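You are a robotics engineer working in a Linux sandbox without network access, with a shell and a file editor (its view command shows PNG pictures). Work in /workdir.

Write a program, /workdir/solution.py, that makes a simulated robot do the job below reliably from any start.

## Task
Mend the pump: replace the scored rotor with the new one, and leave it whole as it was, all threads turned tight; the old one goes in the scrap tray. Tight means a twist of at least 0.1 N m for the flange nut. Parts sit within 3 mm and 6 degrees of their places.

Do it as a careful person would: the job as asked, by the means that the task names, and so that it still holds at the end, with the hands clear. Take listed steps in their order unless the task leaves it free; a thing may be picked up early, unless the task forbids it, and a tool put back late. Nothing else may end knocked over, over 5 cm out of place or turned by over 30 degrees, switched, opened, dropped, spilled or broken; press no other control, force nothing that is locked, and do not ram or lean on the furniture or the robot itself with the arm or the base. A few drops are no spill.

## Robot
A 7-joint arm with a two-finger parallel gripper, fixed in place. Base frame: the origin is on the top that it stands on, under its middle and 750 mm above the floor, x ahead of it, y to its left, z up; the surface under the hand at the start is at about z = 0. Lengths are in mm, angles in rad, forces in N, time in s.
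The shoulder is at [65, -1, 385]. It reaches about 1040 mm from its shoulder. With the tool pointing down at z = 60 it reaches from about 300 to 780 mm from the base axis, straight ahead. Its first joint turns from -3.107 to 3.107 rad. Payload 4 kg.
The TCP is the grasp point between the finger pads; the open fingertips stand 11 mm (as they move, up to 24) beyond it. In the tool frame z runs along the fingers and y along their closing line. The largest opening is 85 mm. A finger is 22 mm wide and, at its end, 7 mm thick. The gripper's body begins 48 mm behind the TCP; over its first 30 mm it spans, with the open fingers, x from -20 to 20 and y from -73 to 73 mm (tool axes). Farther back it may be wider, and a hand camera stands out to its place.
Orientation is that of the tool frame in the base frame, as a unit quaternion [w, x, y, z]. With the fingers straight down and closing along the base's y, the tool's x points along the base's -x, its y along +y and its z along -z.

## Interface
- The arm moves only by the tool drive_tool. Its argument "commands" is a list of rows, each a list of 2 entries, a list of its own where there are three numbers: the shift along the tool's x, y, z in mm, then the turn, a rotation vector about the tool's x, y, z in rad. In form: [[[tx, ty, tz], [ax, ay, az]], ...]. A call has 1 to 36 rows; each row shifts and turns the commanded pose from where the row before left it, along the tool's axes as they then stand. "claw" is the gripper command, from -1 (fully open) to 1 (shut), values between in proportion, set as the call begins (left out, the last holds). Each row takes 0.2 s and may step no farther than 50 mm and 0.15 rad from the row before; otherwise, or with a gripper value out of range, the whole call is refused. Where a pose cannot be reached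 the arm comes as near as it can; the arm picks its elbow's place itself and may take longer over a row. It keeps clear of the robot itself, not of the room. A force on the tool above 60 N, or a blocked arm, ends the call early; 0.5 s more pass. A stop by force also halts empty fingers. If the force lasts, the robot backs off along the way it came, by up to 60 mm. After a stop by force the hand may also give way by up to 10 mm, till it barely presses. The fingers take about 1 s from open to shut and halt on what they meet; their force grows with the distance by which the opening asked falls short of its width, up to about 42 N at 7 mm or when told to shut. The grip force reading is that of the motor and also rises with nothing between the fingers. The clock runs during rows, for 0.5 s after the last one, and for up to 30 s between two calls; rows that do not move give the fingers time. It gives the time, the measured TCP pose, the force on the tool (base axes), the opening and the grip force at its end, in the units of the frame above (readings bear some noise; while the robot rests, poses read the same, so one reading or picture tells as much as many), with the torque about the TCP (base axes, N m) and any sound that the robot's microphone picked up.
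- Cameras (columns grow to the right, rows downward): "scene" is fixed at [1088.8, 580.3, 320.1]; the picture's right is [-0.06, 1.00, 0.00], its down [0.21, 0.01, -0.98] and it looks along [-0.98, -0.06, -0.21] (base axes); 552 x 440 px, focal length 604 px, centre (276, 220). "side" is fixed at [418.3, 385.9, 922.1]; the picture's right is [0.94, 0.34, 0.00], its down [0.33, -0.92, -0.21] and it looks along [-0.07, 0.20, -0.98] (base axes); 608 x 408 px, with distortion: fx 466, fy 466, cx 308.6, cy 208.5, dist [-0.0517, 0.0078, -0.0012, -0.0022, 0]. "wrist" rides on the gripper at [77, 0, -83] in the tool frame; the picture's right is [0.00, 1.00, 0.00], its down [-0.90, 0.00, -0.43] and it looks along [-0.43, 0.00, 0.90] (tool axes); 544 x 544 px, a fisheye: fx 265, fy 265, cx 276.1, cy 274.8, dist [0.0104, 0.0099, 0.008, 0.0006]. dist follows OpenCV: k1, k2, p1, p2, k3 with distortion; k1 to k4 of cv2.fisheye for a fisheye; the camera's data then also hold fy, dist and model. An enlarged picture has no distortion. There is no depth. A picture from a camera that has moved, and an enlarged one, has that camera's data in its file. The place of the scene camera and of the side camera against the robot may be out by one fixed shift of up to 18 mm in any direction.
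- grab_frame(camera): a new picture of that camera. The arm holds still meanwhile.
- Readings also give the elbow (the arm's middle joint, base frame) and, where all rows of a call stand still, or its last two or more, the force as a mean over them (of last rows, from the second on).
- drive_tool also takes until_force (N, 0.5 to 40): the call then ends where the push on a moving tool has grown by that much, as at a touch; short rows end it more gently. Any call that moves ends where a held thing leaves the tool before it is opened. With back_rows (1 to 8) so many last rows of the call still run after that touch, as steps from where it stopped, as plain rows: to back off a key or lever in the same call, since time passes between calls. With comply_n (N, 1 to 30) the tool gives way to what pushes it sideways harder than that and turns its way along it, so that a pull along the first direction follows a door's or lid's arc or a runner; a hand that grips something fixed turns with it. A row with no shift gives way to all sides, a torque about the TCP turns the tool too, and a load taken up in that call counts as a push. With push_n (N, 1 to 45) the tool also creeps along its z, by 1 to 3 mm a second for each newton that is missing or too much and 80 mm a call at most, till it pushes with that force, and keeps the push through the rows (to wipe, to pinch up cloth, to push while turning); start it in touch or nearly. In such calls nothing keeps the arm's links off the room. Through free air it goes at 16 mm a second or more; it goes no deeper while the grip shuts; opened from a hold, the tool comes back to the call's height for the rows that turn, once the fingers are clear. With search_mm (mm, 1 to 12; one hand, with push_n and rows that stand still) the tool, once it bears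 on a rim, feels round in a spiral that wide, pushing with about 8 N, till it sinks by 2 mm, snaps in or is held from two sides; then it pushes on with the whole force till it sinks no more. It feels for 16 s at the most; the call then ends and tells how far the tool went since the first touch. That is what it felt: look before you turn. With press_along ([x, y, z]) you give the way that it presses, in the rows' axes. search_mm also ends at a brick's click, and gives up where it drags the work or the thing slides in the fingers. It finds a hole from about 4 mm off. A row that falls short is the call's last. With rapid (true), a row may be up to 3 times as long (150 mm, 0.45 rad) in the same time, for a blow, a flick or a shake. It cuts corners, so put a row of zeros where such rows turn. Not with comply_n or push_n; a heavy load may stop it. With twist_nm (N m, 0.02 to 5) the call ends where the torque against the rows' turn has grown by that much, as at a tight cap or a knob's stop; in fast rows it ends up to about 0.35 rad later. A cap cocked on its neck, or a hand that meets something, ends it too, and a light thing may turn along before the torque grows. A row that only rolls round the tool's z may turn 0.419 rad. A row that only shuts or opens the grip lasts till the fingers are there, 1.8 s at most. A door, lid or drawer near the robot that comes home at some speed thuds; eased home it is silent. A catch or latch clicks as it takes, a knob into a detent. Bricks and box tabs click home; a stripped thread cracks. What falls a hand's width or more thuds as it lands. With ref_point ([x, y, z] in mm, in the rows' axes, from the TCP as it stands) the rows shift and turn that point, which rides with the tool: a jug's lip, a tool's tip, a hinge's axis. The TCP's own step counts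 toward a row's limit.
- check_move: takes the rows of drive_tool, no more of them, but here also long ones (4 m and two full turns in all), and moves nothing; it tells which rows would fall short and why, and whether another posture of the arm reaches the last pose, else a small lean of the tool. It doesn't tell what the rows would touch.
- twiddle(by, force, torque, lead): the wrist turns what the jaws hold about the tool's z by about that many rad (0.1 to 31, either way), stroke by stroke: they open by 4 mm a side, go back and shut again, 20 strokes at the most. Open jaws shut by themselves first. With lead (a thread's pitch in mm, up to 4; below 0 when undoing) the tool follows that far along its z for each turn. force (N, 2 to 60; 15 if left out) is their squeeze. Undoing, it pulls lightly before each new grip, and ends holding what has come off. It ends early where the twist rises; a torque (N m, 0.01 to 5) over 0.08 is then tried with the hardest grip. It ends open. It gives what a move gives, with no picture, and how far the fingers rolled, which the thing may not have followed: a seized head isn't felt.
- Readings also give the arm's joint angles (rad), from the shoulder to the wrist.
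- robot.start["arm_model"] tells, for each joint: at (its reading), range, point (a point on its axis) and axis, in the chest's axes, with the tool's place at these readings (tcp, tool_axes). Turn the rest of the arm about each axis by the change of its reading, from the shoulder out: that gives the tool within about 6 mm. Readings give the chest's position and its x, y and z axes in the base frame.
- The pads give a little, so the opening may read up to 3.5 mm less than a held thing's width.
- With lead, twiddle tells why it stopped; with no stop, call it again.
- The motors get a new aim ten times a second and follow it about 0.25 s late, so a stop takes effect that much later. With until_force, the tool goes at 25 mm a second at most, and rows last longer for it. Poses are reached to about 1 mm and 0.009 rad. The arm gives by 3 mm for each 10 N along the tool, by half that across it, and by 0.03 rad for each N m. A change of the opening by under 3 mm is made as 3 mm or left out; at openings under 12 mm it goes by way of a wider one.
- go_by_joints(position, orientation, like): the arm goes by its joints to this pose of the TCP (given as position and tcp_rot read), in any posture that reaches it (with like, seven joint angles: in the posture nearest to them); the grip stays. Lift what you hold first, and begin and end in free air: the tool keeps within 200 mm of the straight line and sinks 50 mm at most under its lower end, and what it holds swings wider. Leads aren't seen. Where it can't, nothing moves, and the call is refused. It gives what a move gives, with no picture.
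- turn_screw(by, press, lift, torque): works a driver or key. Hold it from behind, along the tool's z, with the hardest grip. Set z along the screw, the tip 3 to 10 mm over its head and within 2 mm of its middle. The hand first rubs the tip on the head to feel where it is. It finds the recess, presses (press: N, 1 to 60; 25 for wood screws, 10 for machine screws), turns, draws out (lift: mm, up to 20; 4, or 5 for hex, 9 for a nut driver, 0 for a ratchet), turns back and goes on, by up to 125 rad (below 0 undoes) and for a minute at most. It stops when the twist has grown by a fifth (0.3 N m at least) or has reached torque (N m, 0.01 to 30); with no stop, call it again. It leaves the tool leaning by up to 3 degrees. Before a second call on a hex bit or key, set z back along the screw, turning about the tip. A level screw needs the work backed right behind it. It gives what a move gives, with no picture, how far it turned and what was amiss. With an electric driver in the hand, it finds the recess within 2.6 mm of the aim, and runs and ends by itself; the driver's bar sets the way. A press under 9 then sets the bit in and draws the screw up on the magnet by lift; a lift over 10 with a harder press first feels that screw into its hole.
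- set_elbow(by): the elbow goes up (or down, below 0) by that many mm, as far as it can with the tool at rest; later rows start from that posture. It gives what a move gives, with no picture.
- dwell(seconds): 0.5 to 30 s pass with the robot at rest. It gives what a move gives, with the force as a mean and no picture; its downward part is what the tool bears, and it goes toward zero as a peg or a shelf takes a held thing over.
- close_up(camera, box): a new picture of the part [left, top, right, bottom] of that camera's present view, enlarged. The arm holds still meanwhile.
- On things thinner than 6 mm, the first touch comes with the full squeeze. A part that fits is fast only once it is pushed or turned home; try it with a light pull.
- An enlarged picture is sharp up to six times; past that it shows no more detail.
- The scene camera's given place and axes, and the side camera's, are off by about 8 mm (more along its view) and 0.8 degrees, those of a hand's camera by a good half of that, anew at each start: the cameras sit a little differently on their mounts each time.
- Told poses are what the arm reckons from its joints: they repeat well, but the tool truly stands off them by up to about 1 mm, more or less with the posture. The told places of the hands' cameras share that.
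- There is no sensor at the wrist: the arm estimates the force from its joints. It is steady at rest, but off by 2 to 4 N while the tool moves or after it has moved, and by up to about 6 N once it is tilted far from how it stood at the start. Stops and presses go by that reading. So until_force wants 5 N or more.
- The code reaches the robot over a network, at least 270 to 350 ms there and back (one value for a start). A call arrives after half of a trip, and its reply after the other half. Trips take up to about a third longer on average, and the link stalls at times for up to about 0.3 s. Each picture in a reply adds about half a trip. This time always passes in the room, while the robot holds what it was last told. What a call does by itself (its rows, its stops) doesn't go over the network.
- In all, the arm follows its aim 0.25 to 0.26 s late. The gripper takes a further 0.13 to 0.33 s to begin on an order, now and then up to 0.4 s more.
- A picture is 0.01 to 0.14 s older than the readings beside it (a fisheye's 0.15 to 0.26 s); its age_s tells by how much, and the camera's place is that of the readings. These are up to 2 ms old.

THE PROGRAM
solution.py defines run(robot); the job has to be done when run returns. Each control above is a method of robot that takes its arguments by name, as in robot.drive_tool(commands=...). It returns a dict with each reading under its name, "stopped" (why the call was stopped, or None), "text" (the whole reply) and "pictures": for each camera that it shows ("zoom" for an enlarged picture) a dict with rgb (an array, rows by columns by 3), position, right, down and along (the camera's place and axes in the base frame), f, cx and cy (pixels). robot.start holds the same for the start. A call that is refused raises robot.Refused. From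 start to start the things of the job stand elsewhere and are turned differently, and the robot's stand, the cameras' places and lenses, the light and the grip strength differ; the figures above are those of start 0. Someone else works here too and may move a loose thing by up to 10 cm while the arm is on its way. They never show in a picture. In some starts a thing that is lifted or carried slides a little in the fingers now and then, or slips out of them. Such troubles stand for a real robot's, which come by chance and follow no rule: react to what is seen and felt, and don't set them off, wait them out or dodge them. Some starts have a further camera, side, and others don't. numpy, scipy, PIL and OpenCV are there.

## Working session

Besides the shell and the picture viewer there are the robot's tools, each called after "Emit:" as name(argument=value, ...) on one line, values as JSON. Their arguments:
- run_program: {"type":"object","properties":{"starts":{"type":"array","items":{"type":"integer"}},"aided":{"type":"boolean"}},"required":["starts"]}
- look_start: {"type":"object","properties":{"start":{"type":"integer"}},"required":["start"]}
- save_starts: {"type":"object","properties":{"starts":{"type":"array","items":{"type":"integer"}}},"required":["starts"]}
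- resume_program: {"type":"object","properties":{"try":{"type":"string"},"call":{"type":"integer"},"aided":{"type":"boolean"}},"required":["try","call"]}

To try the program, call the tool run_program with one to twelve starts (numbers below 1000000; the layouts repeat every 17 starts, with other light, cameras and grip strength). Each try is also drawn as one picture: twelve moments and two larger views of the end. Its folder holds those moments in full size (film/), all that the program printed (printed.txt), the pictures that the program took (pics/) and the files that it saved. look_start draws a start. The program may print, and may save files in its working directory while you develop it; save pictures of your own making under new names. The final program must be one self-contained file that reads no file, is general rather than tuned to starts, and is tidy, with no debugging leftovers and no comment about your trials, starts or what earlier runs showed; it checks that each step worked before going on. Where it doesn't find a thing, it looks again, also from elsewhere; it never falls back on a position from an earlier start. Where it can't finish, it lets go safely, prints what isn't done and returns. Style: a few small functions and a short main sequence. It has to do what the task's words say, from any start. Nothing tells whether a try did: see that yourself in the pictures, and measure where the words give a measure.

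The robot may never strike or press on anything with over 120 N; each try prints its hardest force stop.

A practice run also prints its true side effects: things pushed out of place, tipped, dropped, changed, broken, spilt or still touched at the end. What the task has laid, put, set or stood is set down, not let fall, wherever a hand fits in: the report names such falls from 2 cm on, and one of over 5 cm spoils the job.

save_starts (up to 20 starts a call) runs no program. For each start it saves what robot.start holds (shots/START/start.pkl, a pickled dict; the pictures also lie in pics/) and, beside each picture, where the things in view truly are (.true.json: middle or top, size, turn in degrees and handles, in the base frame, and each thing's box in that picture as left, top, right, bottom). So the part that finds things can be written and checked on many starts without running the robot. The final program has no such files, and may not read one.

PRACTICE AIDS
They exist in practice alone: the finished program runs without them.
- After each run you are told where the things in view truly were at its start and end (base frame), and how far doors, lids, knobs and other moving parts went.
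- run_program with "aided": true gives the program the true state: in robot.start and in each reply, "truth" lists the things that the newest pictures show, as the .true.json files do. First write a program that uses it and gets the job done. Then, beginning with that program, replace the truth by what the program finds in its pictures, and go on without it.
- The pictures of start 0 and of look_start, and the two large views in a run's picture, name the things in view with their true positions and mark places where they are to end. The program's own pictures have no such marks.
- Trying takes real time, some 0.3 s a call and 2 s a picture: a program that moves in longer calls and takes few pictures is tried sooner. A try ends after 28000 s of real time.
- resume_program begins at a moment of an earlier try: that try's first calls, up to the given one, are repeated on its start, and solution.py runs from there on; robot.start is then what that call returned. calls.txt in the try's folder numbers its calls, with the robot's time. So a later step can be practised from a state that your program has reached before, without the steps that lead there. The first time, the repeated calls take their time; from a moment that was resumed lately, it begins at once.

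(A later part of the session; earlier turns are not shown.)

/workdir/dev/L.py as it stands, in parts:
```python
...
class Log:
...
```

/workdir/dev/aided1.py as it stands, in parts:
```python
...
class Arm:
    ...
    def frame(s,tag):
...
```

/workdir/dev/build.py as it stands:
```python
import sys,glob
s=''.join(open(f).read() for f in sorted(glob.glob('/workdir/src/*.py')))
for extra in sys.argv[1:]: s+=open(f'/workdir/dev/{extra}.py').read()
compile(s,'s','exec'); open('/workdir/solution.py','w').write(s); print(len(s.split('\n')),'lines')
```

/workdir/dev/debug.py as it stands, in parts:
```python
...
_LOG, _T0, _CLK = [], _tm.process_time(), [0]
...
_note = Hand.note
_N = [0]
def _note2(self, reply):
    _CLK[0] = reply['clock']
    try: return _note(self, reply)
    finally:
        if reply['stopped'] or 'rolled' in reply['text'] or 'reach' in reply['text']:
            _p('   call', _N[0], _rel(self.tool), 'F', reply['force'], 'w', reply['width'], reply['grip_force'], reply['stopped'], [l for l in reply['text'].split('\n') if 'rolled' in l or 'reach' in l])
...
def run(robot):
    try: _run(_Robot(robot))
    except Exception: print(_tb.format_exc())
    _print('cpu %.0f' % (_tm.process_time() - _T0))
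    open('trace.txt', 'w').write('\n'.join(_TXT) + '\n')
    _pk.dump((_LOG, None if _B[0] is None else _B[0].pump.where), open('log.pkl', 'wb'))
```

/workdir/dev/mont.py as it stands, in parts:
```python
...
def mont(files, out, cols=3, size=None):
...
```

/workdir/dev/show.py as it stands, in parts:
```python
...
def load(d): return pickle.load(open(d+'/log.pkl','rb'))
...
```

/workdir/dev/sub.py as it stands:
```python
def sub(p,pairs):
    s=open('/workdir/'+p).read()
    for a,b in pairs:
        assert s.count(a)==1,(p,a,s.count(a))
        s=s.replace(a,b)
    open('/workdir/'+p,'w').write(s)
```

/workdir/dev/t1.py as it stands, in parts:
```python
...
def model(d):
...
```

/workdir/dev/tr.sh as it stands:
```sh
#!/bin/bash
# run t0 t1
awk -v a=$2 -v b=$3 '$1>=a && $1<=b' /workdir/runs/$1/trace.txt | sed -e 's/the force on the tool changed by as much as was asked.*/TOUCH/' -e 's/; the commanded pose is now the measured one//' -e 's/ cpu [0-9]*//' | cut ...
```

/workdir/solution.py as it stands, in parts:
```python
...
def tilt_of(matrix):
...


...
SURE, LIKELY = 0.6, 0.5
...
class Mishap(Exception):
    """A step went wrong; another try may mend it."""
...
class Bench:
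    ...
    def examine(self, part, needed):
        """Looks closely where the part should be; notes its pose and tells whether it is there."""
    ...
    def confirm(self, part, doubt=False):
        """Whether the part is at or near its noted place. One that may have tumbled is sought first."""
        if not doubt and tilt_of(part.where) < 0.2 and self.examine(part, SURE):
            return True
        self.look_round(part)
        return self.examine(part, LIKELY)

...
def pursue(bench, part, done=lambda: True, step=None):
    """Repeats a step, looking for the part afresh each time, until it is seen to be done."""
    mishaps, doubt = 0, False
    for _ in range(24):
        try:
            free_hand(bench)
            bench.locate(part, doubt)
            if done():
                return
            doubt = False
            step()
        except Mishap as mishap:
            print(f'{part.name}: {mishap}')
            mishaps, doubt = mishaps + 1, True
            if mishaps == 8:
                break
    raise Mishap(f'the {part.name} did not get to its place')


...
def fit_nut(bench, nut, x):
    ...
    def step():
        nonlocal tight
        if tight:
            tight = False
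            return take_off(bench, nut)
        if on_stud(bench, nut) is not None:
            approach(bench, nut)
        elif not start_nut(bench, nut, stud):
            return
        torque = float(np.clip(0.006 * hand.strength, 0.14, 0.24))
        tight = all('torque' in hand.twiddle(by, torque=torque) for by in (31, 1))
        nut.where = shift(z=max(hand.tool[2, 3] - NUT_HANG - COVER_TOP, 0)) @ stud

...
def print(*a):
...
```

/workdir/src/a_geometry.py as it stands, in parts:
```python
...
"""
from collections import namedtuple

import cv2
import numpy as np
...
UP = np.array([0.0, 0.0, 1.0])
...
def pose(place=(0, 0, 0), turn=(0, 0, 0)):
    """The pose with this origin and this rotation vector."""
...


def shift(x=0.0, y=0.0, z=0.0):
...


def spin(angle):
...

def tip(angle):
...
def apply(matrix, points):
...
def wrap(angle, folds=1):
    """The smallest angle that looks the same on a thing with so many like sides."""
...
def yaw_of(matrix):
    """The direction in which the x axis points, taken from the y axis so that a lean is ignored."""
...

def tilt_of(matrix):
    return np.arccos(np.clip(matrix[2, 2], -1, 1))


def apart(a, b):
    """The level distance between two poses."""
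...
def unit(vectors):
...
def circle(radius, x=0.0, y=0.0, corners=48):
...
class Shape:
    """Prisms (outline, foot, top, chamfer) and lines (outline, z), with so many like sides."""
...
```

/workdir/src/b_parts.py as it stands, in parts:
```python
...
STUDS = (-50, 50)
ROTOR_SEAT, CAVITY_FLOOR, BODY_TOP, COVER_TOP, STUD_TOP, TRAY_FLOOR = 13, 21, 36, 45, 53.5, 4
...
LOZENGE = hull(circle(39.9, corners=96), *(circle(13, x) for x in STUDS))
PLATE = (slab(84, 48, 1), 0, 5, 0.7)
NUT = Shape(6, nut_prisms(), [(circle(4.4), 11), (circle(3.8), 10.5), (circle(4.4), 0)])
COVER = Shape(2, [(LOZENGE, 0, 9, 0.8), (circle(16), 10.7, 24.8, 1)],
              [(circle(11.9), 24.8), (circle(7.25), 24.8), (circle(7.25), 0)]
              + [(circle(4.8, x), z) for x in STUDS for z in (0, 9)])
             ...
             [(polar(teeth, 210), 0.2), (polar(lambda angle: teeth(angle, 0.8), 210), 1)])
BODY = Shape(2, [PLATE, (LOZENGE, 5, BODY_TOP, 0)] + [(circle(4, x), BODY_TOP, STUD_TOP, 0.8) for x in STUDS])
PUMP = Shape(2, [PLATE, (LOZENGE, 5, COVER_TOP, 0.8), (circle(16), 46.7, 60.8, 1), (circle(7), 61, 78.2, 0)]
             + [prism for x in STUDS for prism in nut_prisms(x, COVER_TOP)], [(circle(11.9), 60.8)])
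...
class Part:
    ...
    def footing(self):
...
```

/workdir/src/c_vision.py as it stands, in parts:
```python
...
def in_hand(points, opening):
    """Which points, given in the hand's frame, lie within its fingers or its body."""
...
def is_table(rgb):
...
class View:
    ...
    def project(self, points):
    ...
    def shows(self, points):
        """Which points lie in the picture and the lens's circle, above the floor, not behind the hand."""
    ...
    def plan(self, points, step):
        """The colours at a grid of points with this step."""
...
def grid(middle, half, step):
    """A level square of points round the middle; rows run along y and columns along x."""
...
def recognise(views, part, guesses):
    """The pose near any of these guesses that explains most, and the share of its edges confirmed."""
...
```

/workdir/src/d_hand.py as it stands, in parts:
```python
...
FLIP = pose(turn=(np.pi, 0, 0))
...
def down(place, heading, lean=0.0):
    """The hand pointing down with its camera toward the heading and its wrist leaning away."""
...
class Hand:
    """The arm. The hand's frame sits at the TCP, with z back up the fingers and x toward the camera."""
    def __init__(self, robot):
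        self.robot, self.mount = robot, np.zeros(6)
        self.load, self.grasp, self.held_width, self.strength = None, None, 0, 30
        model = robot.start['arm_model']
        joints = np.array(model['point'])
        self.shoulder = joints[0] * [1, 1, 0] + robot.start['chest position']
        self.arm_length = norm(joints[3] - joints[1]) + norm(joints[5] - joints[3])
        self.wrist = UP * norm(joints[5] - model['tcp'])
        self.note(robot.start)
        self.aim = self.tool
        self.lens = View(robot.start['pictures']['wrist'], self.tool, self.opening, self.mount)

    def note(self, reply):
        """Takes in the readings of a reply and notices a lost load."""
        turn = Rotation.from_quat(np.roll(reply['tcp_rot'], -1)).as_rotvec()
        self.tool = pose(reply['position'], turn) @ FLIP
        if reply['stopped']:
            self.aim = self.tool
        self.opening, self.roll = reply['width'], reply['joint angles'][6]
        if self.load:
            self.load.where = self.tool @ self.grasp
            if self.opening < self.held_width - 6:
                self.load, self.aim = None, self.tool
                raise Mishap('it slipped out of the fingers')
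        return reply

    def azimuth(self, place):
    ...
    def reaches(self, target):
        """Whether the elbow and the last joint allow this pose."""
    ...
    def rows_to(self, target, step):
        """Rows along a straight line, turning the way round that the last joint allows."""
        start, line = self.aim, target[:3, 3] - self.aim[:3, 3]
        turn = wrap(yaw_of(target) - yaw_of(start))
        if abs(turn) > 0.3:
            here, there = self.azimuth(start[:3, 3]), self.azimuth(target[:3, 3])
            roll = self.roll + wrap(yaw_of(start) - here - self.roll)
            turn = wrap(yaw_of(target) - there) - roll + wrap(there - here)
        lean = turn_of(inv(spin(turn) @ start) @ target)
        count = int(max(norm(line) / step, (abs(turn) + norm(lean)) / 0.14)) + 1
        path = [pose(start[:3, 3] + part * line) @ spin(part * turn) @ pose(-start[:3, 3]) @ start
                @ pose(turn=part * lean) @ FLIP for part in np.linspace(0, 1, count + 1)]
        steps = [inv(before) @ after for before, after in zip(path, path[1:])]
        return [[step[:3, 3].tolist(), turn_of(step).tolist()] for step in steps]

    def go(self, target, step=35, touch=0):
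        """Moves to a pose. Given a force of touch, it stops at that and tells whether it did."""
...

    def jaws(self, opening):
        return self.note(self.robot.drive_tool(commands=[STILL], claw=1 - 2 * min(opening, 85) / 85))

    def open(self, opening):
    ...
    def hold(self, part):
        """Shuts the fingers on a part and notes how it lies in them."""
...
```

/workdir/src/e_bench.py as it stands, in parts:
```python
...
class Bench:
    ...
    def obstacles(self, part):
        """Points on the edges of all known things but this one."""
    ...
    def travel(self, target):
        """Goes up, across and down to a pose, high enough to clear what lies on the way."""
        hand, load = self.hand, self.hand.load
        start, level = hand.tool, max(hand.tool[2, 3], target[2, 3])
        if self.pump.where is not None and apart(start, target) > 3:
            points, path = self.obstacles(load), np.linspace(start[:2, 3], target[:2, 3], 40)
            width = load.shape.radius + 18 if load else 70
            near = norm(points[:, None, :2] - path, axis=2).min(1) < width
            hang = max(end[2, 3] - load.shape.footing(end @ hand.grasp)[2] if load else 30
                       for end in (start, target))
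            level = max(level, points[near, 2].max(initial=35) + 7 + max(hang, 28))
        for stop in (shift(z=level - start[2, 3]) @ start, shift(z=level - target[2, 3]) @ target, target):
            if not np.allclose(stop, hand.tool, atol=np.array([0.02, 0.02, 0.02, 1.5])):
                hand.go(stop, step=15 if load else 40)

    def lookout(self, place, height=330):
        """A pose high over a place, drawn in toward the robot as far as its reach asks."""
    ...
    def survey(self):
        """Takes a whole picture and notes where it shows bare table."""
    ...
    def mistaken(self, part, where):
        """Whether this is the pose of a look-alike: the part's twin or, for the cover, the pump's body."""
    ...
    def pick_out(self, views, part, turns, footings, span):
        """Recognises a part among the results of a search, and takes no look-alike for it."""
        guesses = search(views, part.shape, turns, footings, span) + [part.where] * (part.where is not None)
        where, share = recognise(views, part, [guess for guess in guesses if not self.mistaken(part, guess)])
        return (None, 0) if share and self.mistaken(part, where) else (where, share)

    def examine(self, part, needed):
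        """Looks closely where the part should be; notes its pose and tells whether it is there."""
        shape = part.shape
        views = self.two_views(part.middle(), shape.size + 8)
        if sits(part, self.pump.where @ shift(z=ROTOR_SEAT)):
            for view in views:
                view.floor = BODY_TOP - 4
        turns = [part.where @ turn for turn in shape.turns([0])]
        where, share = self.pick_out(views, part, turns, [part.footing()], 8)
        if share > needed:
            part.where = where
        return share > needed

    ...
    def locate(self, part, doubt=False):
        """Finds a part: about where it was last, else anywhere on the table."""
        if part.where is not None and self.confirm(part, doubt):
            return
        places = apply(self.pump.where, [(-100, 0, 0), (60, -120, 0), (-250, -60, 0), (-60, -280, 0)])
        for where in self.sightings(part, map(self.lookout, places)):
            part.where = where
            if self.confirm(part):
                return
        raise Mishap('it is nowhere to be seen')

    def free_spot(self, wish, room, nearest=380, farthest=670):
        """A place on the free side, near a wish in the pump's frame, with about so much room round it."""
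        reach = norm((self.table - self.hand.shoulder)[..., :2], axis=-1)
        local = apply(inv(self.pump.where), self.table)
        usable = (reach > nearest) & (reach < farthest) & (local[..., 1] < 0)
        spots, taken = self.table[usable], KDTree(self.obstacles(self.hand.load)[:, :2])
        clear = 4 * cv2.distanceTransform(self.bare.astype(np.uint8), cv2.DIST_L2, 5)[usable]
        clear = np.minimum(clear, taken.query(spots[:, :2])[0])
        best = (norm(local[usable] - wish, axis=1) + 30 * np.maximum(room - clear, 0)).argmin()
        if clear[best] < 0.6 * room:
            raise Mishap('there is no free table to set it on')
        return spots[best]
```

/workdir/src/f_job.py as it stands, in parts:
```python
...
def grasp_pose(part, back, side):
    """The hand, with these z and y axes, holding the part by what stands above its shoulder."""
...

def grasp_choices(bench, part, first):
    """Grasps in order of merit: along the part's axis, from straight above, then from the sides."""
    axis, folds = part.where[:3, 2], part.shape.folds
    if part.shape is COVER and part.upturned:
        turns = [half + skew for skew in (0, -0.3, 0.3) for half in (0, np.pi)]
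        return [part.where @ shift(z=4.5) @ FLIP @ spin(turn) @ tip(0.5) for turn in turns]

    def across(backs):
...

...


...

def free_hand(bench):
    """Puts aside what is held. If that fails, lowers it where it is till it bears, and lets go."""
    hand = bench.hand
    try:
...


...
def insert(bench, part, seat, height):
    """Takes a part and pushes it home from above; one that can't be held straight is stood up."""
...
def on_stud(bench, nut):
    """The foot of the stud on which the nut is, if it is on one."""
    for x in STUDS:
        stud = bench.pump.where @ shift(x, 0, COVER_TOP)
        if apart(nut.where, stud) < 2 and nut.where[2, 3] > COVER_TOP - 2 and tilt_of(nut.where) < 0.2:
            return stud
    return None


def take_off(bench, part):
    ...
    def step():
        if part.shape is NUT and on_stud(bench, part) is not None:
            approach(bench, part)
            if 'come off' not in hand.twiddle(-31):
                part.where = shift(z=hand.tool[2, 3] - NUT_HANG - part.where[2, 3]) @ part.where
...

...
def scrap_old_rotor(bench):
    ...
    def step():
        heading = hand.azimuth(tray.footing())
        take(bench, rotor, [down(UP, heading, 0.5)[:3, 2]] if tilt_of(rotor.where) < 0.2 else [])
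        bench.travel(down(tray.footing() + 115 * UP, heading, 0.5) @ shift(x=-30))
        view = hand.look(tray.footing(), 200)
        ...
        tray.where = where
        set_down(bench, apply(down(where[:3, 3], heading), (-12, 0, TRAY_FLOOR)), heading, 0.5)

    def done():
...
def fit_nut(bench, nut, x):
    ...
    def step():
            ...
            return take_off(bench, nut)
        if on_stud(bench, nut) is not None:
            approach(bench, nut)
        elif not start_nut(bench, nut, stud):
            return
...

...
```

View /workdir/dev/a.png

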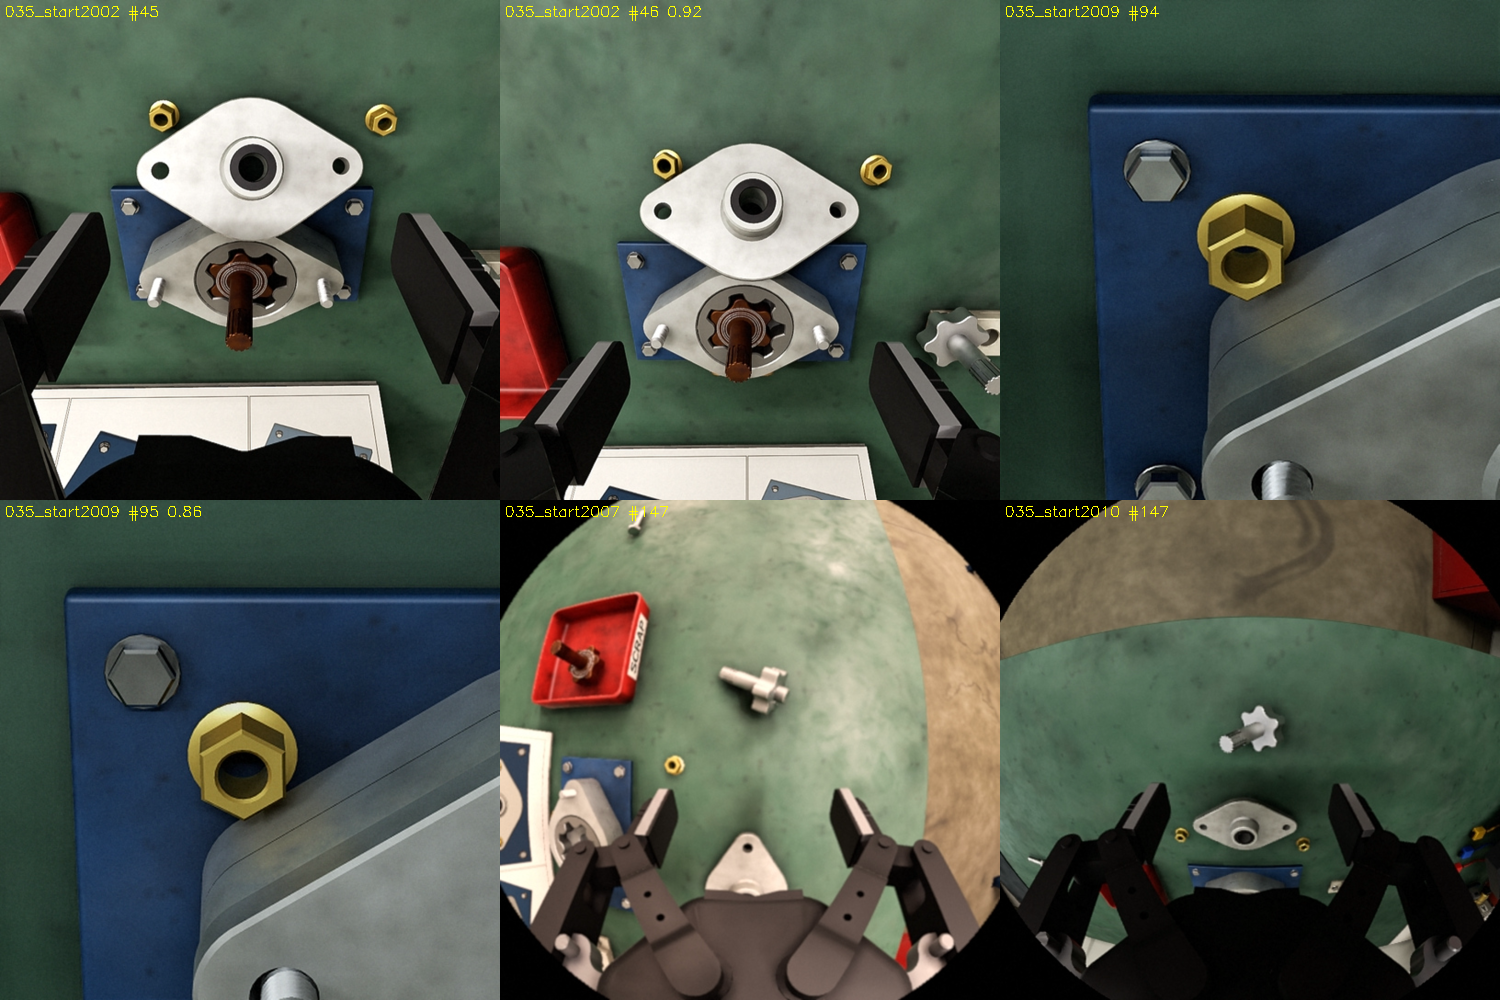

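```bash
cd /workdir; dev/tr.sh 035_start2008 1185 1570 130 | grep -v "see"; cat runs/035_start2008/pics/$(ls runs/035_start2008/pics | grep json | tail -1) | head -c 600; python3 - <<'EOF'
import re
s=open('/workdir/dev/debug.py').read()
s=s.replace("    _CLK[0] = reply['clock']\n","    _CLK[0] = reply['clock']; _J.append((_N[0], *np.round(reply['joint angles'], 2).tolist(), *np.round(reply['position']).tolist()))\n")
s=s.replace("_N = [0]\n","_N, _J = [0], []\n")
s=s.replace("    open('trace.txt', 'w')","    open('joints.txt', 'w').write('\\n'.join(map(str, _J)) + '\\n')\n    open('trace.txt', 'w')")
open('/workdir/dev/debug.py','w').write(s)
EOF
cd dev; cat > w8.py <<'EOF'
from L import *
ims=[]
for r in ('035_start2007','035_start2010'):
    g=Log(r); table=grid(np.array([60,0,0.]),200,4); bare=np.zeros(table.shape[:2],bool)
    for i,e in enumerate(g.L):
        if e['pic'].get('model')=='fisheye' and e['call']<470:
            v=g.v(i); sh=v.shows(table)&(norm(table-v.eye,axis=-1)<1.8*v.eye[2]); bare[sh]=is_table(v.plan(table,4))[sh]
    im=np.dstack([bare*200]*3).astype(np.uint8); r_=norm(table[...,:2]-[60,0],axis=-1); im[(abs(r_-510)<3)|(abs(r_-620)<3)]=(0,0,255)
    ims.append(cv2.resize(im[200:,180:][::-1],None,fx=3,fy=3,interpolation=0))
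mont(ims,'/workdir/dev/a.png',2)
EOF
python3 w8.py
```

```text
1188  DROP nut 1 [-45.2 -29.5 60.4 y2.6 t0.1] call 463
1189 !! nut 1: dropped on purpose
1284   plan [-81.8 -148.4 26.2 y127.1 t0.0] in part [-10.8 18.5 8.8 y-59.8 t103.5] call 499
1299   shut 14.8 19.8 [-2.4, -1.3, 2.2] [-81.6 -148.1 25.9 y127.1 t0.3]
1299  hold nut 1 [-13.6 0.4 -18.5 y-21.3 t103.1] w 14.8 19.8 call 504
1313    call 509 [34.1 -234.0 24.5 y-3.9 t66.1] F [-2.1, -5.1, 5.0] w 14.8 19.7 stopped in row 11: TOUCH
1357   plan [41.3 -234.1 27.8 y-94.9 t0.0] in part [0.0 0.0 28.3 y-90.0 t0.0] call 526
1366   shut 12.8 19.8 [-1.4, -2.1, 2.1] [41.6 -234.4 27.8 y-94.9 t0.3]
1366  hold nut 1 [-0.1 -0.5 -28.3 y90.0 t0.3] w 12.8 19.8 call 531
1375   grasp [-0.5 -0.1 -28.4 y89.8 t0.4]
1381    call 537 [-50.2 -0.5 80.7 y-89.8 t0.3] F [-0.6, -2.3, 3.1] w 12.8 20.0 stopped in row 13: TOUCH
1445    call 538 [-50.1 -0.0 78.2 y50.0 t1.1] F [-1.0, -1.5, 0.6] w 21.2 0.1 None ['fingers rolled: 16.406']
1463   plan [-49.9 0.8 75.8 y-9.4 t0.0] in part [0.0 0.0 28.3 y-30.0 t0.0] call 548
1538    call 553 [-50.4 0.7 72.4 y50.8 t0.5] F [-1.0, -1.0, 1.9] w 21.6 0.0 None ['fingers rolled: 17.802']
1556   plan [-50.3 0.3 72.9 y170.9 t0.0] in part [0.0 0.0 28.3 y150.0 t0.0] call 563
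1563    call 565 [-50.2 -0.5 134.7 y64.9 t0.3] F [-1.8, -0.8, 0.2] w 26.0 0.2 None ['out of reach, approached as far as the arm ca
1564    call 566 [-50.1 -0.3 134.7 y64.9 t0.2] F [-1.4, -0.9, -0.5] w 26.0 0.0 None ['out of reach, approached as far as the arm c
1564 !! nut 1: the arm fell short
{"position": [415.0, 516.9, 217.6], "right": [-0.7122, -0.702, 0.0011], "down": [-0.6338, 0.6437, 0.4287], "along": [-0.3017, 0.3047, -0.9034], "f": 1567.5, "cx": 260.1, "cy": 295.1, "age_s": 0.225}
```

View /workdir/dev/a.png

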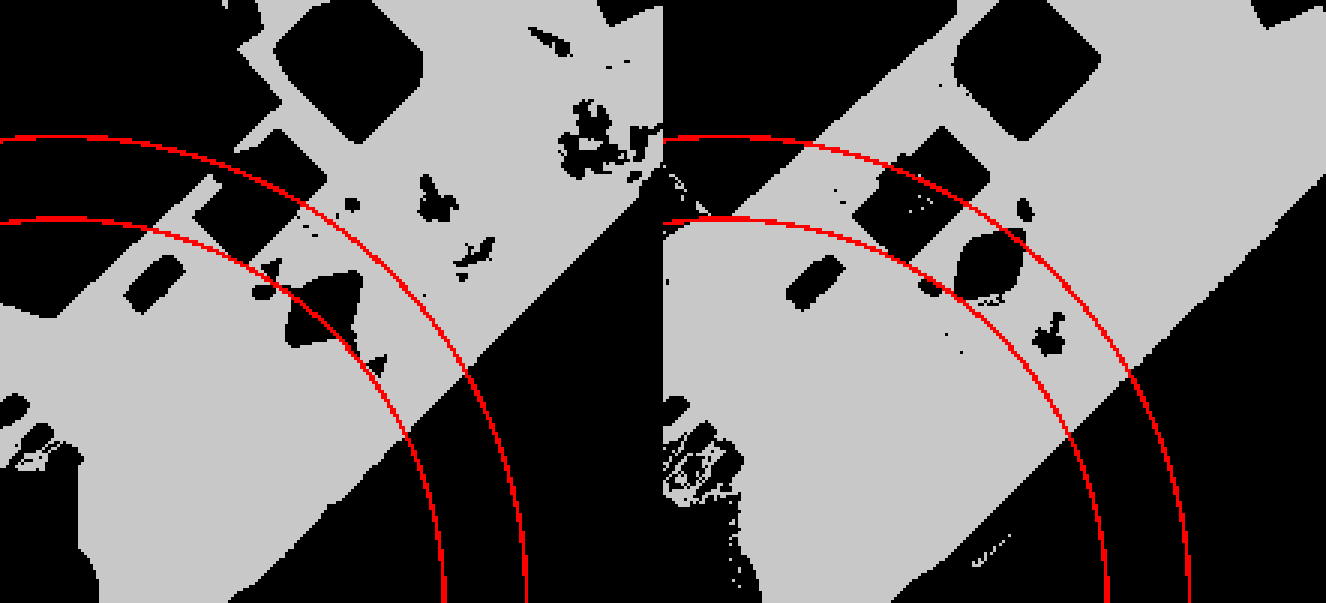

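Emit:
save_starts(starts=[2002,2003,2004,2006,2007,2008,2009,2010,2011])

```text
shots/2002: start.pkl, pics/000_scene.true.json, pics/000_wrist.true.json, pics/000_side.true.json
shots/2003: start.pkl, pics/000_scene.true.json, pics/000_wrist.true.json, pics/000_side.true.json
shots/2004: start.pkl, pics/000_scene.true.json, pics/000_wrist.true.json, pics/000_side.true.json
shots/2006: start.pkl, pics/000_scene.true.json, pics/000_wrist.true.json, pics/000_side.true.json
shots/2007: start.pkl, pics/000_scene.true.json, pics/000_wrist.true.json, pics/000_side.true.json
shots/2008: start.pkl, pics/000_scene.true.json, pics/000_wrist.true.json, pics/000_side.true.json
shots/2009: start.pkl, pics/000_scene.true.json, pics/000_wrist.true.json, pics/000_side.true.json
shots/2010: start.pkl, pics/000_scene.true.json, pics/000_wrist.true.json, pics/000_side.true.json
shots/2011: start.pkl, pics/000_scene.true.json, pics/000_wrist.true.json, pics/000_side.true.json
```

```bash
cd /workdir; python3 dev/mkresume.py 035_start2008:497:fit_nuts: ; python3 - <<'EOF'
s=open('/workdir/solution.py').read()
s=s.replace("for _ in range(24):","for _ in range(2):").replace("torque = float(np.clip(0.006","raise Mishap('enough')\n        torque = float(np.clip(0.006")
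s=s.replace("if not doubt and tilt_of(part.where) < 0.2 and self.examine(part, SURE):","if self.examine(part, SURE):")
open('/workdir/solution.py','w').write(s)
EOF
```

```text
1240 lines
035_start2008:497:fit_nuts: 1282.2 {'cover': '[0.2 -0.3 36.0 y0.2 t0.2]', 'scored rotor': '[177.1 13.6 7.2 y66.7 t35.1]', 'nut 1': '[-73.6 -159.2 7.4 y105.3 t103.5]', 'nut 2': '[77.3 -95.7 -1.1 y59.6 t0.5]', 'new rotor': '[0.1 0.2 13.2 y-0.1 t0.1]', 'scrap tray': '[200.3 20.5 0.0 y0.1 t0.0]', 'outer ring': '[-2.9 -0.0 35.0 y-0.2 t0.0]', 'pump': '[0.0 0.0 0.0 y-0.0 t0.0]'}
```

Emit:
resume_program(try="035_start2008", call=497)

```text
start 2008: the program ran to its end; ended at 1395 s after 55 calls; force stops 0; side effects: none; picture: runs/037_start2008/film.png
truly, at the start (base frame, mm): new rotor middle [272.0, 414.0, 33.0], turned -110.0 degrees; pump cover middle [325.0, 537.0, 49.0], turned 45.0 degrees; flange nut middle [290.0, 502.0, 51.0], turned 45.0 degrees; flange nut middle [361.0, 573.0, 51.0], turned 45.0 degrees; scored rotor middle [325.0, 537.0, 46.0], turned 45.0 degrees; pump scrap top [452.0, 693.0, 4.0], turned 45.0 degrees; leaflet middle [137.0, 753.0, 133.0], turned 48.0 degrees; scrap tray middle [452.0, 693.0, 16.0], turned 45.0 degrees; red flat connector middle [-3.0, 258.0, 8.0], turned -45.0 degrees; blue flat connector middle [32.0, 223.0, 8.0], turned -45.0 degrees; yellow flat connector middle [67.0, 188.0, 8.0], turned -45.0 degrees
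truly, at the end (base frame, mm): new rotor middle [325.0, 538.0, 46.0], turned -135.0 degrees; pump cover middle [325.0, 538.0, 49.0], turned 45.0 degrees; flange nut middle [290.0, 502.0, 58.0], turned -75.0 degrees; flange nut middle [448.0, 524.0, 5.0], turned -135.0 degrees; scored rotor middle [451.0, 688.0, 34.0], turned -8.0 degrees; pump scrap top [453.0, 693.0, 4.0], turned 45.0 degrees; scrap tray middle [453.0, 693.0, 16.0], turned 45.0 degrees; leaflet middle [137.0, 753.0, 133.0], turned 48.0 degrees; blue flat connector middle [32.0, 223.0, 8.0], turned -45.0 degrees; red flat connector middle [-3.0, 258.0, 8.0], turned -45.0 degrees; yellow flat connector middle [67.0, 188.0, 8.0], turned -45.0 degrees
1394 nut 1: enough
1394 Stopped, as the nut 1 did not get to its place. Not done: fit nuts.
1395 The hand is not clear: stopped in row 3: the held thing left the tool; the commanded pose is now the measured one
cpu 19
```

```bash
cd /workdir; cat runs/037_start2008/joints.txt | awk 'NR==1 || $0!=p {print} {p=$0}' | cut -c1-90 | uniq -f1
```

```text
(499, 1.06, 0.78, 0.33, 1.7, -0.35, 0.73, -1.35, 381.0, 373.0, 135.0)
(500, 0.94, 0.78, 0.32, 1.71, -0.35, 0.71, -1.23, 422.0, 331.0, 135.0)
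(501, 0.94, 0.78, 0.32, 1.71, -0.35, 0.71, -1.23, 422.0, 330.0, 135.0)
(503, 1.07, 0.78, 0.33, 1.7, -0.35, 0.71, -1.35, 380.0, 373.0, 135.0)
(509, 0.48, 0.88, -0.65, 1.69, 0.69, 0.82, 1.56, 372.0, 374.0, 135.0)
(510, 0.53, 1.0, -0.56, 1.7, 0.79, 0.68, 1.48, 373.0, 374.0, 62.0)
(511, 0.56, 1.07, -0.51, 1.69, 0.83, 0.61, 1.45, 372.0, 374.0, 26.0)
(513, 0.52, 0.99, -0.57, 1.7, 0.78, 0.69, 1.49, 373.0, 373.0, 71.0)
(514, 0.03, 1.66, -0.87, 2.1, 0.11, -1.37, 1.06, 514.0, 396.0, 70.0)
(515, 0.03, 1.68, -0.85, 2.08, 0.14, -1.37, 1.06, 514.0, 395.0, 60.0)
(516, 0.04, 1.72, -0.81, 2.04, 0.18, -1.36, 1.04, 514.0, 395.0, 35.0)
(517, 0.04, 1.75, -0.8, 2.01, 0.21, -1.36, 1.04, 515.0, 395.0, 24.0)
(518, 0.03, 1.74, -0.81, 2.02, 0.2, -1.35, 1.04, 515.0, 395.0, 24.0)
(519, 0.02, 1.51, -0.96, 2.19, -0.04, -1.35, 1.08, 515.0, 396.0, 135.0)
(520, 0.19, 1.48, -1.55, 1.07, -1.66, -1.61, 1.1, 569.0, 363.0, 135.0)
(521, 0.18, 1.48, -1.55, 1.07, -1.66, -1.6, 1.1, 569.0, 362.0, 135.0)
(524, 0.26, 1.48, -1.56, 1.12, -1.66, -1.6, 0.98, 527.0, 405.0, 135.0)
(527, 0.18, 1.48, -1.55, 1.09, -1.67, -1.59, 1.09, 568.0, 362.0, 135.0)
(530, 0.26, 1.48, -1.56, 1.12, -1.66, -1.6, 0.98, 527.0, 406.0, 136.0)
(533, 0.17, 1.48, -1.55, 1.1, -1.67, -1.59, 1.08, 565.0, 360.0, 135.0)
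(536, 0.25, 1.48, -1.56, 1.14, -1.66, -1.6, 0.95, 523.0, 402.0, 135.0)
(542, 0.25, 1.48, -1.55, 1.14, -1.66, -1.6, 0.88, 523.0, 402.0, 135.0)
(543, 0.25, 1.58, -1.5, 1.15, -1.59, -1.5, 0.87, 524.0, 402.0, 62.0)
(544, 0.25, 1.63, -1.46, 1.14, -1.57, -1.45, 0.88, 524.0, 402.0, 27.0)
(545, 0.25, 1.62, -1.46, 1.14, -1.57, -1.45, 0.88, 524.0, 402.0, 27.0)
(546, 0.25, 1.54, -1.51, 1.15, -1.62, -1.53, 0.88, 524.0, 402.0, 88.0)
(547, 0.57, 1.52, -1.5, 1.43, -1.62, -1.51, 0.36, 291.0, 503.0, 88.0)
(550, 0.57, 1.53, -1.5, 1.44, -1.62, -1.51, 0.36, 290.0, 501.0, 87.0)
(551, 0.57, 1.54, -1.51, 1.44, -1.6, -1.51, 0.36, 291.0, 502.0, 80.0)
(552, 0.57, 1.43, -1.58, 1.41, -1.71, -1.6, 0.38, 291.0, 501.0, 158.0)
```

```bash
cd /workdir; cat src/a_geometry.py src/b_parts.py src/c_vision.py src/d_hand.py > solution.py; cat >> solution.py <<'EOF'

import pickle, base64
def run(robot):
    r = dict(robot.dwell(seconds=0.5)); r['pictures'] = robot.grab_frame(camera='wrist')['pictures']; r['stopped'] = None
    r['arm_model'] = MODEL
    class R:
        start, Refused = r, robot.Refused
        def __getattr__(s, n): return getattr(robot, n)
    hand = Hand(R())
    def show(tag, r): print(tag, r['clock'], np.round(r['joint angles'], 2), r['position'], r['elbow'], r['stopped'], r['text'][:200].replace('\n', ' | '))
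    show('start', r)
    az = hand.azimuth(hand.tool[:3, 3])
    hand.go(shift(z=200) @ hand.tool)
    target = down(hand.shoulder * [1, 1, 0] + [430 * np.cos(az), 430 * np.sin(az), 340], az - 1.5)
    hand.go(target); r = robot.dwell(seconds=0.5); show('high', r)
    like = list(MODEL['at']); like[0] = az; like[6] = -1.5
    try:
        r = robot.go_by_joints(position=r['position'], orientation=r['tcp_rot'], like=like); show('joints', r); print(r['text'])
    except robot.Refused as e:
        print('refused', e)
        r = robot.set_elbow(by=400); show('elbow', r)
        r = robot.go_by_joints(position=r['position'], orientation=r['tcp_rot'], like=like); show('joints', r)
EOF
python3 -c "
import pickle
print('MODEL =', pickle.load(open('shots/2008/start.pkl','rb'))['arm_model'])" >> solution.py
```

```text
(no output)
```

Emit:
resume_program(try="037_start2008", call=524)

```text
start 2008: the program ran to its end; ended at 1356 s after 6 calls; force stops 0; side effects: none; picture: runs/038_start2008/film.png
truly, at the start (base frame, mm): new rotor middle [272.0, 414.0, 33.0], turned -110.0 degrees; pump cover middle [325.0, 537.0, 49.0], turned 45.0 degrees; flange nut middle [290.0, 502.0, 51.0], turned 45.0 degrees; flange nut middle [361.0, 573.0, 51.0], turned 45.0 degrees; scored rotor middle [325.0, 537.0, 46.0], turned 45.0 degrees; pump scrap top [452.0, 693.0, 4.0], turned 45.0 degrees; leaflet middle [137.0, 753.0, 133.0], turned 48.0 degrees; scrap tray middle [452.0, 693.0, 16.0], turned 45.0 degrees; red flat connector middle [-3.0, 258.0, 8.0], turned -45.0 degrees; blue flat connector middle [32.0, 223.0, 8.0], turned -45.0 degrees; yellow flat connector middle [67.0, 188.0, 8.0], turned -45.0 degrees
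truly, at the end (base frame, mm): new rotor middle [325.0, 538.0, 46.0], turned -135.0 degrees; pump cover middle [325.0, 538.0, 49.0], turned 45.0 degrees; flange nut middle [523.0, 403.0, 5.0], turned -80.0 degrees; flange nut middle [448.0, 524.0, 5.0], turned -135.0 degrees; scored rotor middle [451.0, 688.0, 34.0], turned -8.0 degrees; pump scrap top [453.0, 693.0, 4.0], turned 45.0 degrees
start 1337.4 [ 0.26  1.48 -1.56  1.12 -1.66 -1.6   0.98] [526.4, 405.1, 135.0] [467.3, 97.1, 430.1] None clock: 1337.4 | position: [526.4, 405.1, 135.0] | tcp_rot: [0.001, 0.924, -0.383, -0.001] | force: [-0.5, -1.8, 0.3] | mean force: [-0.57, -1.72, 0.26] | moment: [0.22, -0.04, 0.21] | width: 85.2 | grip_force: 0.1 | 
high 1344.0 [-0.04  1.02 -1.73  1.62 -2.13 -1.68  0.7 ] [384.3, 282.1, 339.7] [414.9, -29.0, 608.8] None clock: 1344.0 | position: [384.3, 282.1, 339.7] | tcp_rot: [0.001, 0.924, -0.383, -0.001] | force: [-2.8, -1.0, 0.0] | mean force: [-2.82, -0.97, -0.03] | moment: [0.19, -0.46, 0.18] | width: 85.2 | grip_force: 0.2
joints 1356.2 [ 0.6   0.36 -0.16  1.64  0.06  1.15 -1.55] [384.5, 282.4, 339.8] [184.1, 77.9, 779.0] None clock: 1356.2 | position: [384.5, 282.4, 339.8] | tcp_rot: [0.001, 0.924, -0.382, -0.001] | force: [-1.6, 0.4, 0.0] | moment: [-0.18, -0.07, 0.15] | width: 85.2 | grip_force: 0.0 | joint angles: [0.599, 0.36, -0.15
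clock: 1356.2
position: [384.5, 282.4, 339.8]
tcp_rot: [0.001, 0.924, -0.382, -0.001]
force: [-1.6, 0.4, 0.0]
moment: [-0.18, -0.07, 0.15]
width: 85.2
grip_force: 0.0
joint angles: [0.599, 0.36, -0.157, 1.644, 0.058, 1.147, -1.552]
elbow: [184.1, 77.9, 779.0]
chest position: [-0.2, 0.1, 384.7]
chest axes: [[1.0, 0.0, 0.0], [0.0, 1.0, 0.0], [0.0, 0.0, 1.0]]
```

```bash
cd /workdir; cp -r src dev/src_bak_035; cat > /tmp/ed4.py <<'EOF'
import sys; sys.path.insert(0,'/workdir/dev')
from sub import sub
sub('src/a_geometry.py',[
('''def tilt_of(matrix):
''','''def levelled(matrix):
    return pose(matrix[:3, 3]) @ spin(yaw_of(matrix))


def tilt_of(matrix):
'''),
])
sub('src/b_parts.py',[
('''BODY = Shape(2, [PLATE, (LOZENGE, 5, BODY_TOP, 0)] + [(circle(4, x), BODY_TOP, STUD_TOP, 0.8) for x in STUDS])
''','''BODY = Shape(2, [PLATE] + [(LOZENGE, 5, top, 0) for top in range(BODY_TOP, 10, -6)]
             + [(circle(4, x), BODY_TOP, STUD_TOP, 0.8) for x in STUDS]
             + [(circle(6, x, y), 5, 10.5, 0) for x in (-72, 72) for y in (-36, 36)])
'''),
])
sub('src/d_hand.py',[
('''        self.note(robot.start)
''','''        self.posture = model['at']
        self.note(robot.start)
'''),
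('''        self.opening, self.roll = reply['width'], reply['joint angles'][6]
''','''        self.reading, self.opening, self.joints = reply, reply['width'], reply['joint angles']
'''),
('''            roll = self.roll + wrap(yaw_of(start) - here - self.roll)
''','''            roll = self.joints[6] + wrap(yaw_of(start) - here - self.joints[6])
'''),
('''    def jaws(self, opening):
''','''    def unwind(self):
        """Brings the arm back to its first posture, with the elbow up, at the same pose of the hand."""
        azimuth = self.azimuth(self.tool[:3, 3])
        like = [azimuth, *self.posture[1:6], wrap(yaw_of(self.tool) - azimuth)]
        position, orientation = self.reading['position'], self.reading['tcp_rot']
        with suppress(self.robot.Refused):
            self.note(self.robot.go_by_joints(position=position, orientation=orientation, like=like))
        self.aim = self.tool

    def jaws(self, opening):
'''),
])
sub('src/a_geometry.py',[("from collections import namedtuple\n","from collections import namedtuple\nfrom contextlib import suppress\n")])
sub('src/e_bench.py',[
('''        start, level = hand.tool, max(hand.tool[2, 3], target[2, 3])
''','''        start, clear = hand.tool, 0
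'''),
('''            level = max(level, points[near, 2].max(initial=35) + 7 + max(hang, 28))
        for stop in (shift(z=level - start[2, 3]) @ start, shift(z=level - target[2, 3]) @ target, target):
''','''            clear = points[near, 2].max(initial=35) + 7 + max(hang, 28)

        def corner(end):
            levels = np.linspace(max(start[2, 3], target[2, 3], clear), max(end[2, 3], clear), 8)
            poses = [shift(z=level - end[2, 3]) @ end for level in levels]
            return next(filter(hand.reaches, poses), poses[-1])

        for stop in (corner(start), corner(target), target):
'''),
('''        where, share = recognise(views, part, [guess for guess in guesses if not self.mistaken(part, guess)])
''','''        where, share = recognise(views, part, [guess for guess in guesses if not self.mistaken(part, guess)])
        if share and part.shape is COVER:  # Its outline is the same from either face.
            where, share = recognise(views, part, [where, where @ shift(z=9) @ FLIP])
'''),
('''        if share > needed:
            part.where = where
''','''        if share > needed:
            part.where = levelled(where) if tilt_of(where) < 0.05 else where
'''),
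('''        """Finds a part: about where it was last, else anywhere on the table."""
''','''        """Finds a part: about where it was last, else anywhere on the table."""
        if max(abs(self.hand.joints[2]), abs(self.hand.joints[4])) > 1.2:
            self.travel(self.lookout(apply(self.pump.where, (-150, -250, 0))))
            self.hand.unwind()
'''),
])
s=open('/workdir/src/e_bench.py').read()
s=s[:s.index('    def free_spot(')]+'''    def free_spots(self, wish, room):
        """Places on the free side; first those with so much room, near a wish in the pump's frame."""
        reach = norm((self.table - self.hand.shoulder)[..., :2], axis=-1)
        local = apply(inv(self.pump.where), self.table)
        usable = (reach > 380) & (reach < 670) & (local[..., 1] < 0)
        spots, taken = self.table[usable], KDTree(self.obstacles(self.hand.load)[:, :2])
        clear = 4 * cv2.distanceTransform(self.bare.astype(np.uint8), cv2.DIST_L2, 5)[usable]
        clear = np.minimum(clear, taken.query(spots[:, :2])[0])
        order = (norm(local[usable] - wish, axis=1) + 30 * np.maximum(room - clear, 0)).argsort()
        return spots[order][clear[order] > 30]
'''
open('/workdir/src/e_bench.py','w').write(s)
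s=open('/workdir/src/f_job.py').read()
s=s[:s.index('def grasp_choices(')]+'''def grasps_along(bench, part):
    """Grasps along the part's axis, if that is steep enough, those near the usual heading first."""
    axis, folds = part.where[:3, 2], part.shape.folds
    sides = [(part.where @ spin(2 * np.pi * fold / folds))[:3, 0] for fold in range(folds)]
    grasps = [grasp_pose(part, axis * np.sign(axis[2]), side) for side in sides if abs(axis[2]) > 0.8]
    return sorted(grasps, key=lambda at: abs(wrap(yaw_of(at) - bench.heading)))


def grasps_across(part, backs):
    """Grasps across the part's axis from these directions, first with the camera toward its top."""
    axis = part.where[:3, 2]
    return [grasp_pose(part, back, unit(np.cross(back, axis))) @ spin(half)
            for half in (0, np.pi) for back in backs if -0.35 < back @ axis < 0.99 or back[2] == 1]


def grasp_choices(bench, part):
    """Grasps in order of merit: along the part's axis, from straight above, leaning, off centre."""
    if part.shape is COVER and part.upturned:
        turns = [half + skew for skew in (0, -0.3, 0.3) for half in (0, np.pi)]
        return [part.where @ shift(z=4.5) @ FLIP @ spin(turn) @ tip(0.5) for turn in turns]
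    along = grasps_along(bench, part)
    above = grasps_across(part, [UP]) if abs(part.where[2, 2]) < 0.99 else []
    leans = [down(UP, way, lean)[:3, 2] for lean in (0.3, 0.55) for way in np.arange(8) * np.pi / 4]
    off_centre = [at @ spin(turn) @ shift(x, 0, z) for z in (0, 3) for x in (-4, 4, -8, 8)
                  for turn in (0, -0.35, 0.35) for at in along]
    return along + above + grasps_across(part, leans) + off_centre


def clashes(points, at, width):
    """How many points are in the way of the hand as it shuts to a width or opens from it."""
    local = apply(inv(at), points)
    return (in_hand(local, width) | in_hand(local, width + 13)).sum()


def plan_grasp(bench, part, grasps):
    """The first of the grasps in reach that has not failed, is clear and keeps to the free side."""
    points, to_pump = bench.obstacles(part), inv(bench.pump.where)
    limit = max(apply(to_pump, part.footing())[1] + 35, 100)

    def drawbacks(at):
        failures = sum(np.allclose(at, old, atol=np.array([0.25, 0.25, 0.25, 10])) for old in bench.failed)
        overhang = apply(to_pump @ at, [(110, 0, 83), (0, 0, 250)])[:, 1].max() - limit
        return 30 * failures + clashes(points, at, part.width) + max(overhang, 0)

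    grasps = list(filter(bench.hand.reaches, grasps))
    if not grasps:
        raise Mishap('it is out of reach')
    return min(grasps, key=drawbacks)


def approach(bench, part, grasps):
    """Brings the open fingers round the part, noting on the way where the table is free."""
    hand, target = bench.hand, plan_grasp(bench, part, grasps)
    bench.survey()
    bench.failed.append(target)
    hand.open(part.width + 13)
    bench.travel(target @ shift(z=35))
    if hand.go(target, step=5, touch=10):
        raise Mishap('the fingers met something on the way down')
    return bench.failed.pop()


def take(bench, part, preferred=()):
    bench.failed.append(approach(bench, part, [*preferred, *grasp_choices(bench, part)]))
    bench.hand.hold(part)
    bench.failed.pop()


def resting_pose(hand, place, heading, lean):
    """The hand with this heading and lean, its load just resting on a place."""
    attitude = down((0, 0, 0), heading, lean)
    return pose(place - hand.load.shape.footing(attitude @ hand.grasp)) @ attitude


def set_down(bench, target, back_off=0):
    """Lowers the load till it bears, lets go and draws back so far along the fingers."""
    hand = bench.hand
    bench.travel(shift(z=35) @ target)
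    if hand.go(shift(z=10) @ target, step=5, touch=10):
        raise Mishap('something is in the way of setting it down')
    hand.go(shift(z=-7) @ target, step=1.5, touch=6)
    hand.open(hand.opening + 14)
    if back_off:
        hand.go(hand.tool @ shift(z=back_off), step=4)


def put_aside(bench):
    """Sets the load on free table, turned as near to upright as the hand can lean."""
    hand, load, points = bench.hand, bench.hand.load, bench.obstacles(bench.hand.load)
    slant = np.arctan2(hand.grasp[0, 2], hand.grasp[2, 2])
    wish, room, lean, back_off = (20, -230, 0), 80, min(abs(slant), 1.15), 0
    if abs(slant) < 0.2:
        along = np.clip(apply(inv(bench.pump.where), load.footing())[0], -50, 50)
        wish, room, lean = (1.6 * along, -90, 0), max(load.shape.radius + 12, 45), slant
    elif -2.6 < slant < 0:  # It points away from the camera: lay it down to be taken the other way round.
        lean = 0
    elif load.shape is COVER and slant > 2:  # Stand it on one end and draw the fingers from under it.
        lean, back_off = 1.45, 75
    for spot in bench.free_spots(wish, room):
        heading = hand.azimuth(spot) + back_off / 250 if lean > 0.2 else bench.heading
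        target = resting_pose(hand, apply(down(spot, heading), (0.6 * back_off, 0, 0)), heading, lean)
        if hand.reaches(target @ shift(z=back_off)) and not clashes(points, target, hand.opening):
            return set_down(bench, target, back_off)
    raise Mishap('there is no free table to set it on')


'''+s[s.index('def free_hand('):]
open('/workdir/src/f_job.py','w').write(s)
sub('src/f_job.py',[
('''        if part.shape is NUT and on_stud(bench, part) is not None:
            approach(bench, part)
''','''        if part.shape is NUT and on_stud(bench, part):
            approach(bench, part, grasps_along(bench, part))
'''),
('''        if on_stud(bench, nut) is not None:
            approach(bench, nut)
''','''        if on_stud(bench, nut):
            approach(bench, nut, grasps_along(bench, nut))
'''),
('''    """The foot of the stud on which the nut is, if it is on one."""
    for x in STUDS:
        stud = bench.pump.where @ shift(x, 0, COVER_TOP)
        if apart(nut.where, stud) < 2 and nut.where[2, 3] > COVER_TOP - 2 and tilt_of(nut.where) < 0.2:
            return stud
    return None
''','''    centred = any(apart(nut.where, bench.pump.where @ shift(x)) < 2 for x in STUDS)
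    return centred and nut.where[2, 3] > COVER_TOP - 2 and tilt_of(nut.where) < 0.2
'''),
('''        take(bench, rotor, [down(UP, heading, 0.5)[:3, 2]] if tilt_of(rotor.where) < 0.2 else [])
''','''        leaning = grasps_across(rotor, [down(UP, heading, 0.5)[:3, 2]])[:1]
        take(bench, rotor, leaning if tilt_of(rotor.where) < 0.2 else [])
'''),
('''        set_down(bench, apply(down(where[:3, 3], heading), (-12, 0, TRAY_FLOOR)), heading, 0.5)
''','''        place = apply(down(where[:3, 3], heading), (-12, 0, TRAY_FLOOR))
        set_down(bench, resting_pose(hand, place, heading, 0.5))
'''),
])
EOF
python3 /tmp/ed4.py; python3 dev/build.py debug; cd dev; cat > w9.py <<'EOF'
from L import *
g=Log('035_start2009')
ims=[]
for i in (94,95):
    v=g.v(i); im=cv2.resize(v.rgb[:,:,::-1],None,fx=1.4,fy=1.4)
    for u in v.project(apply(g.P,BODY.rims[:,:3])):
        if abs(u).max()<2000: cv2.circle(im,tuple((u*1.4).astype(int)),2,(0,255,255),-1)
    ims.append(im)
mont(ims,'/workdir/dev/a.png',2); print(len(BODY.rims),BODY.spacing)
EOF
python3 w9.py
```

```text
1257 lines
1648 3.10035466778215
```

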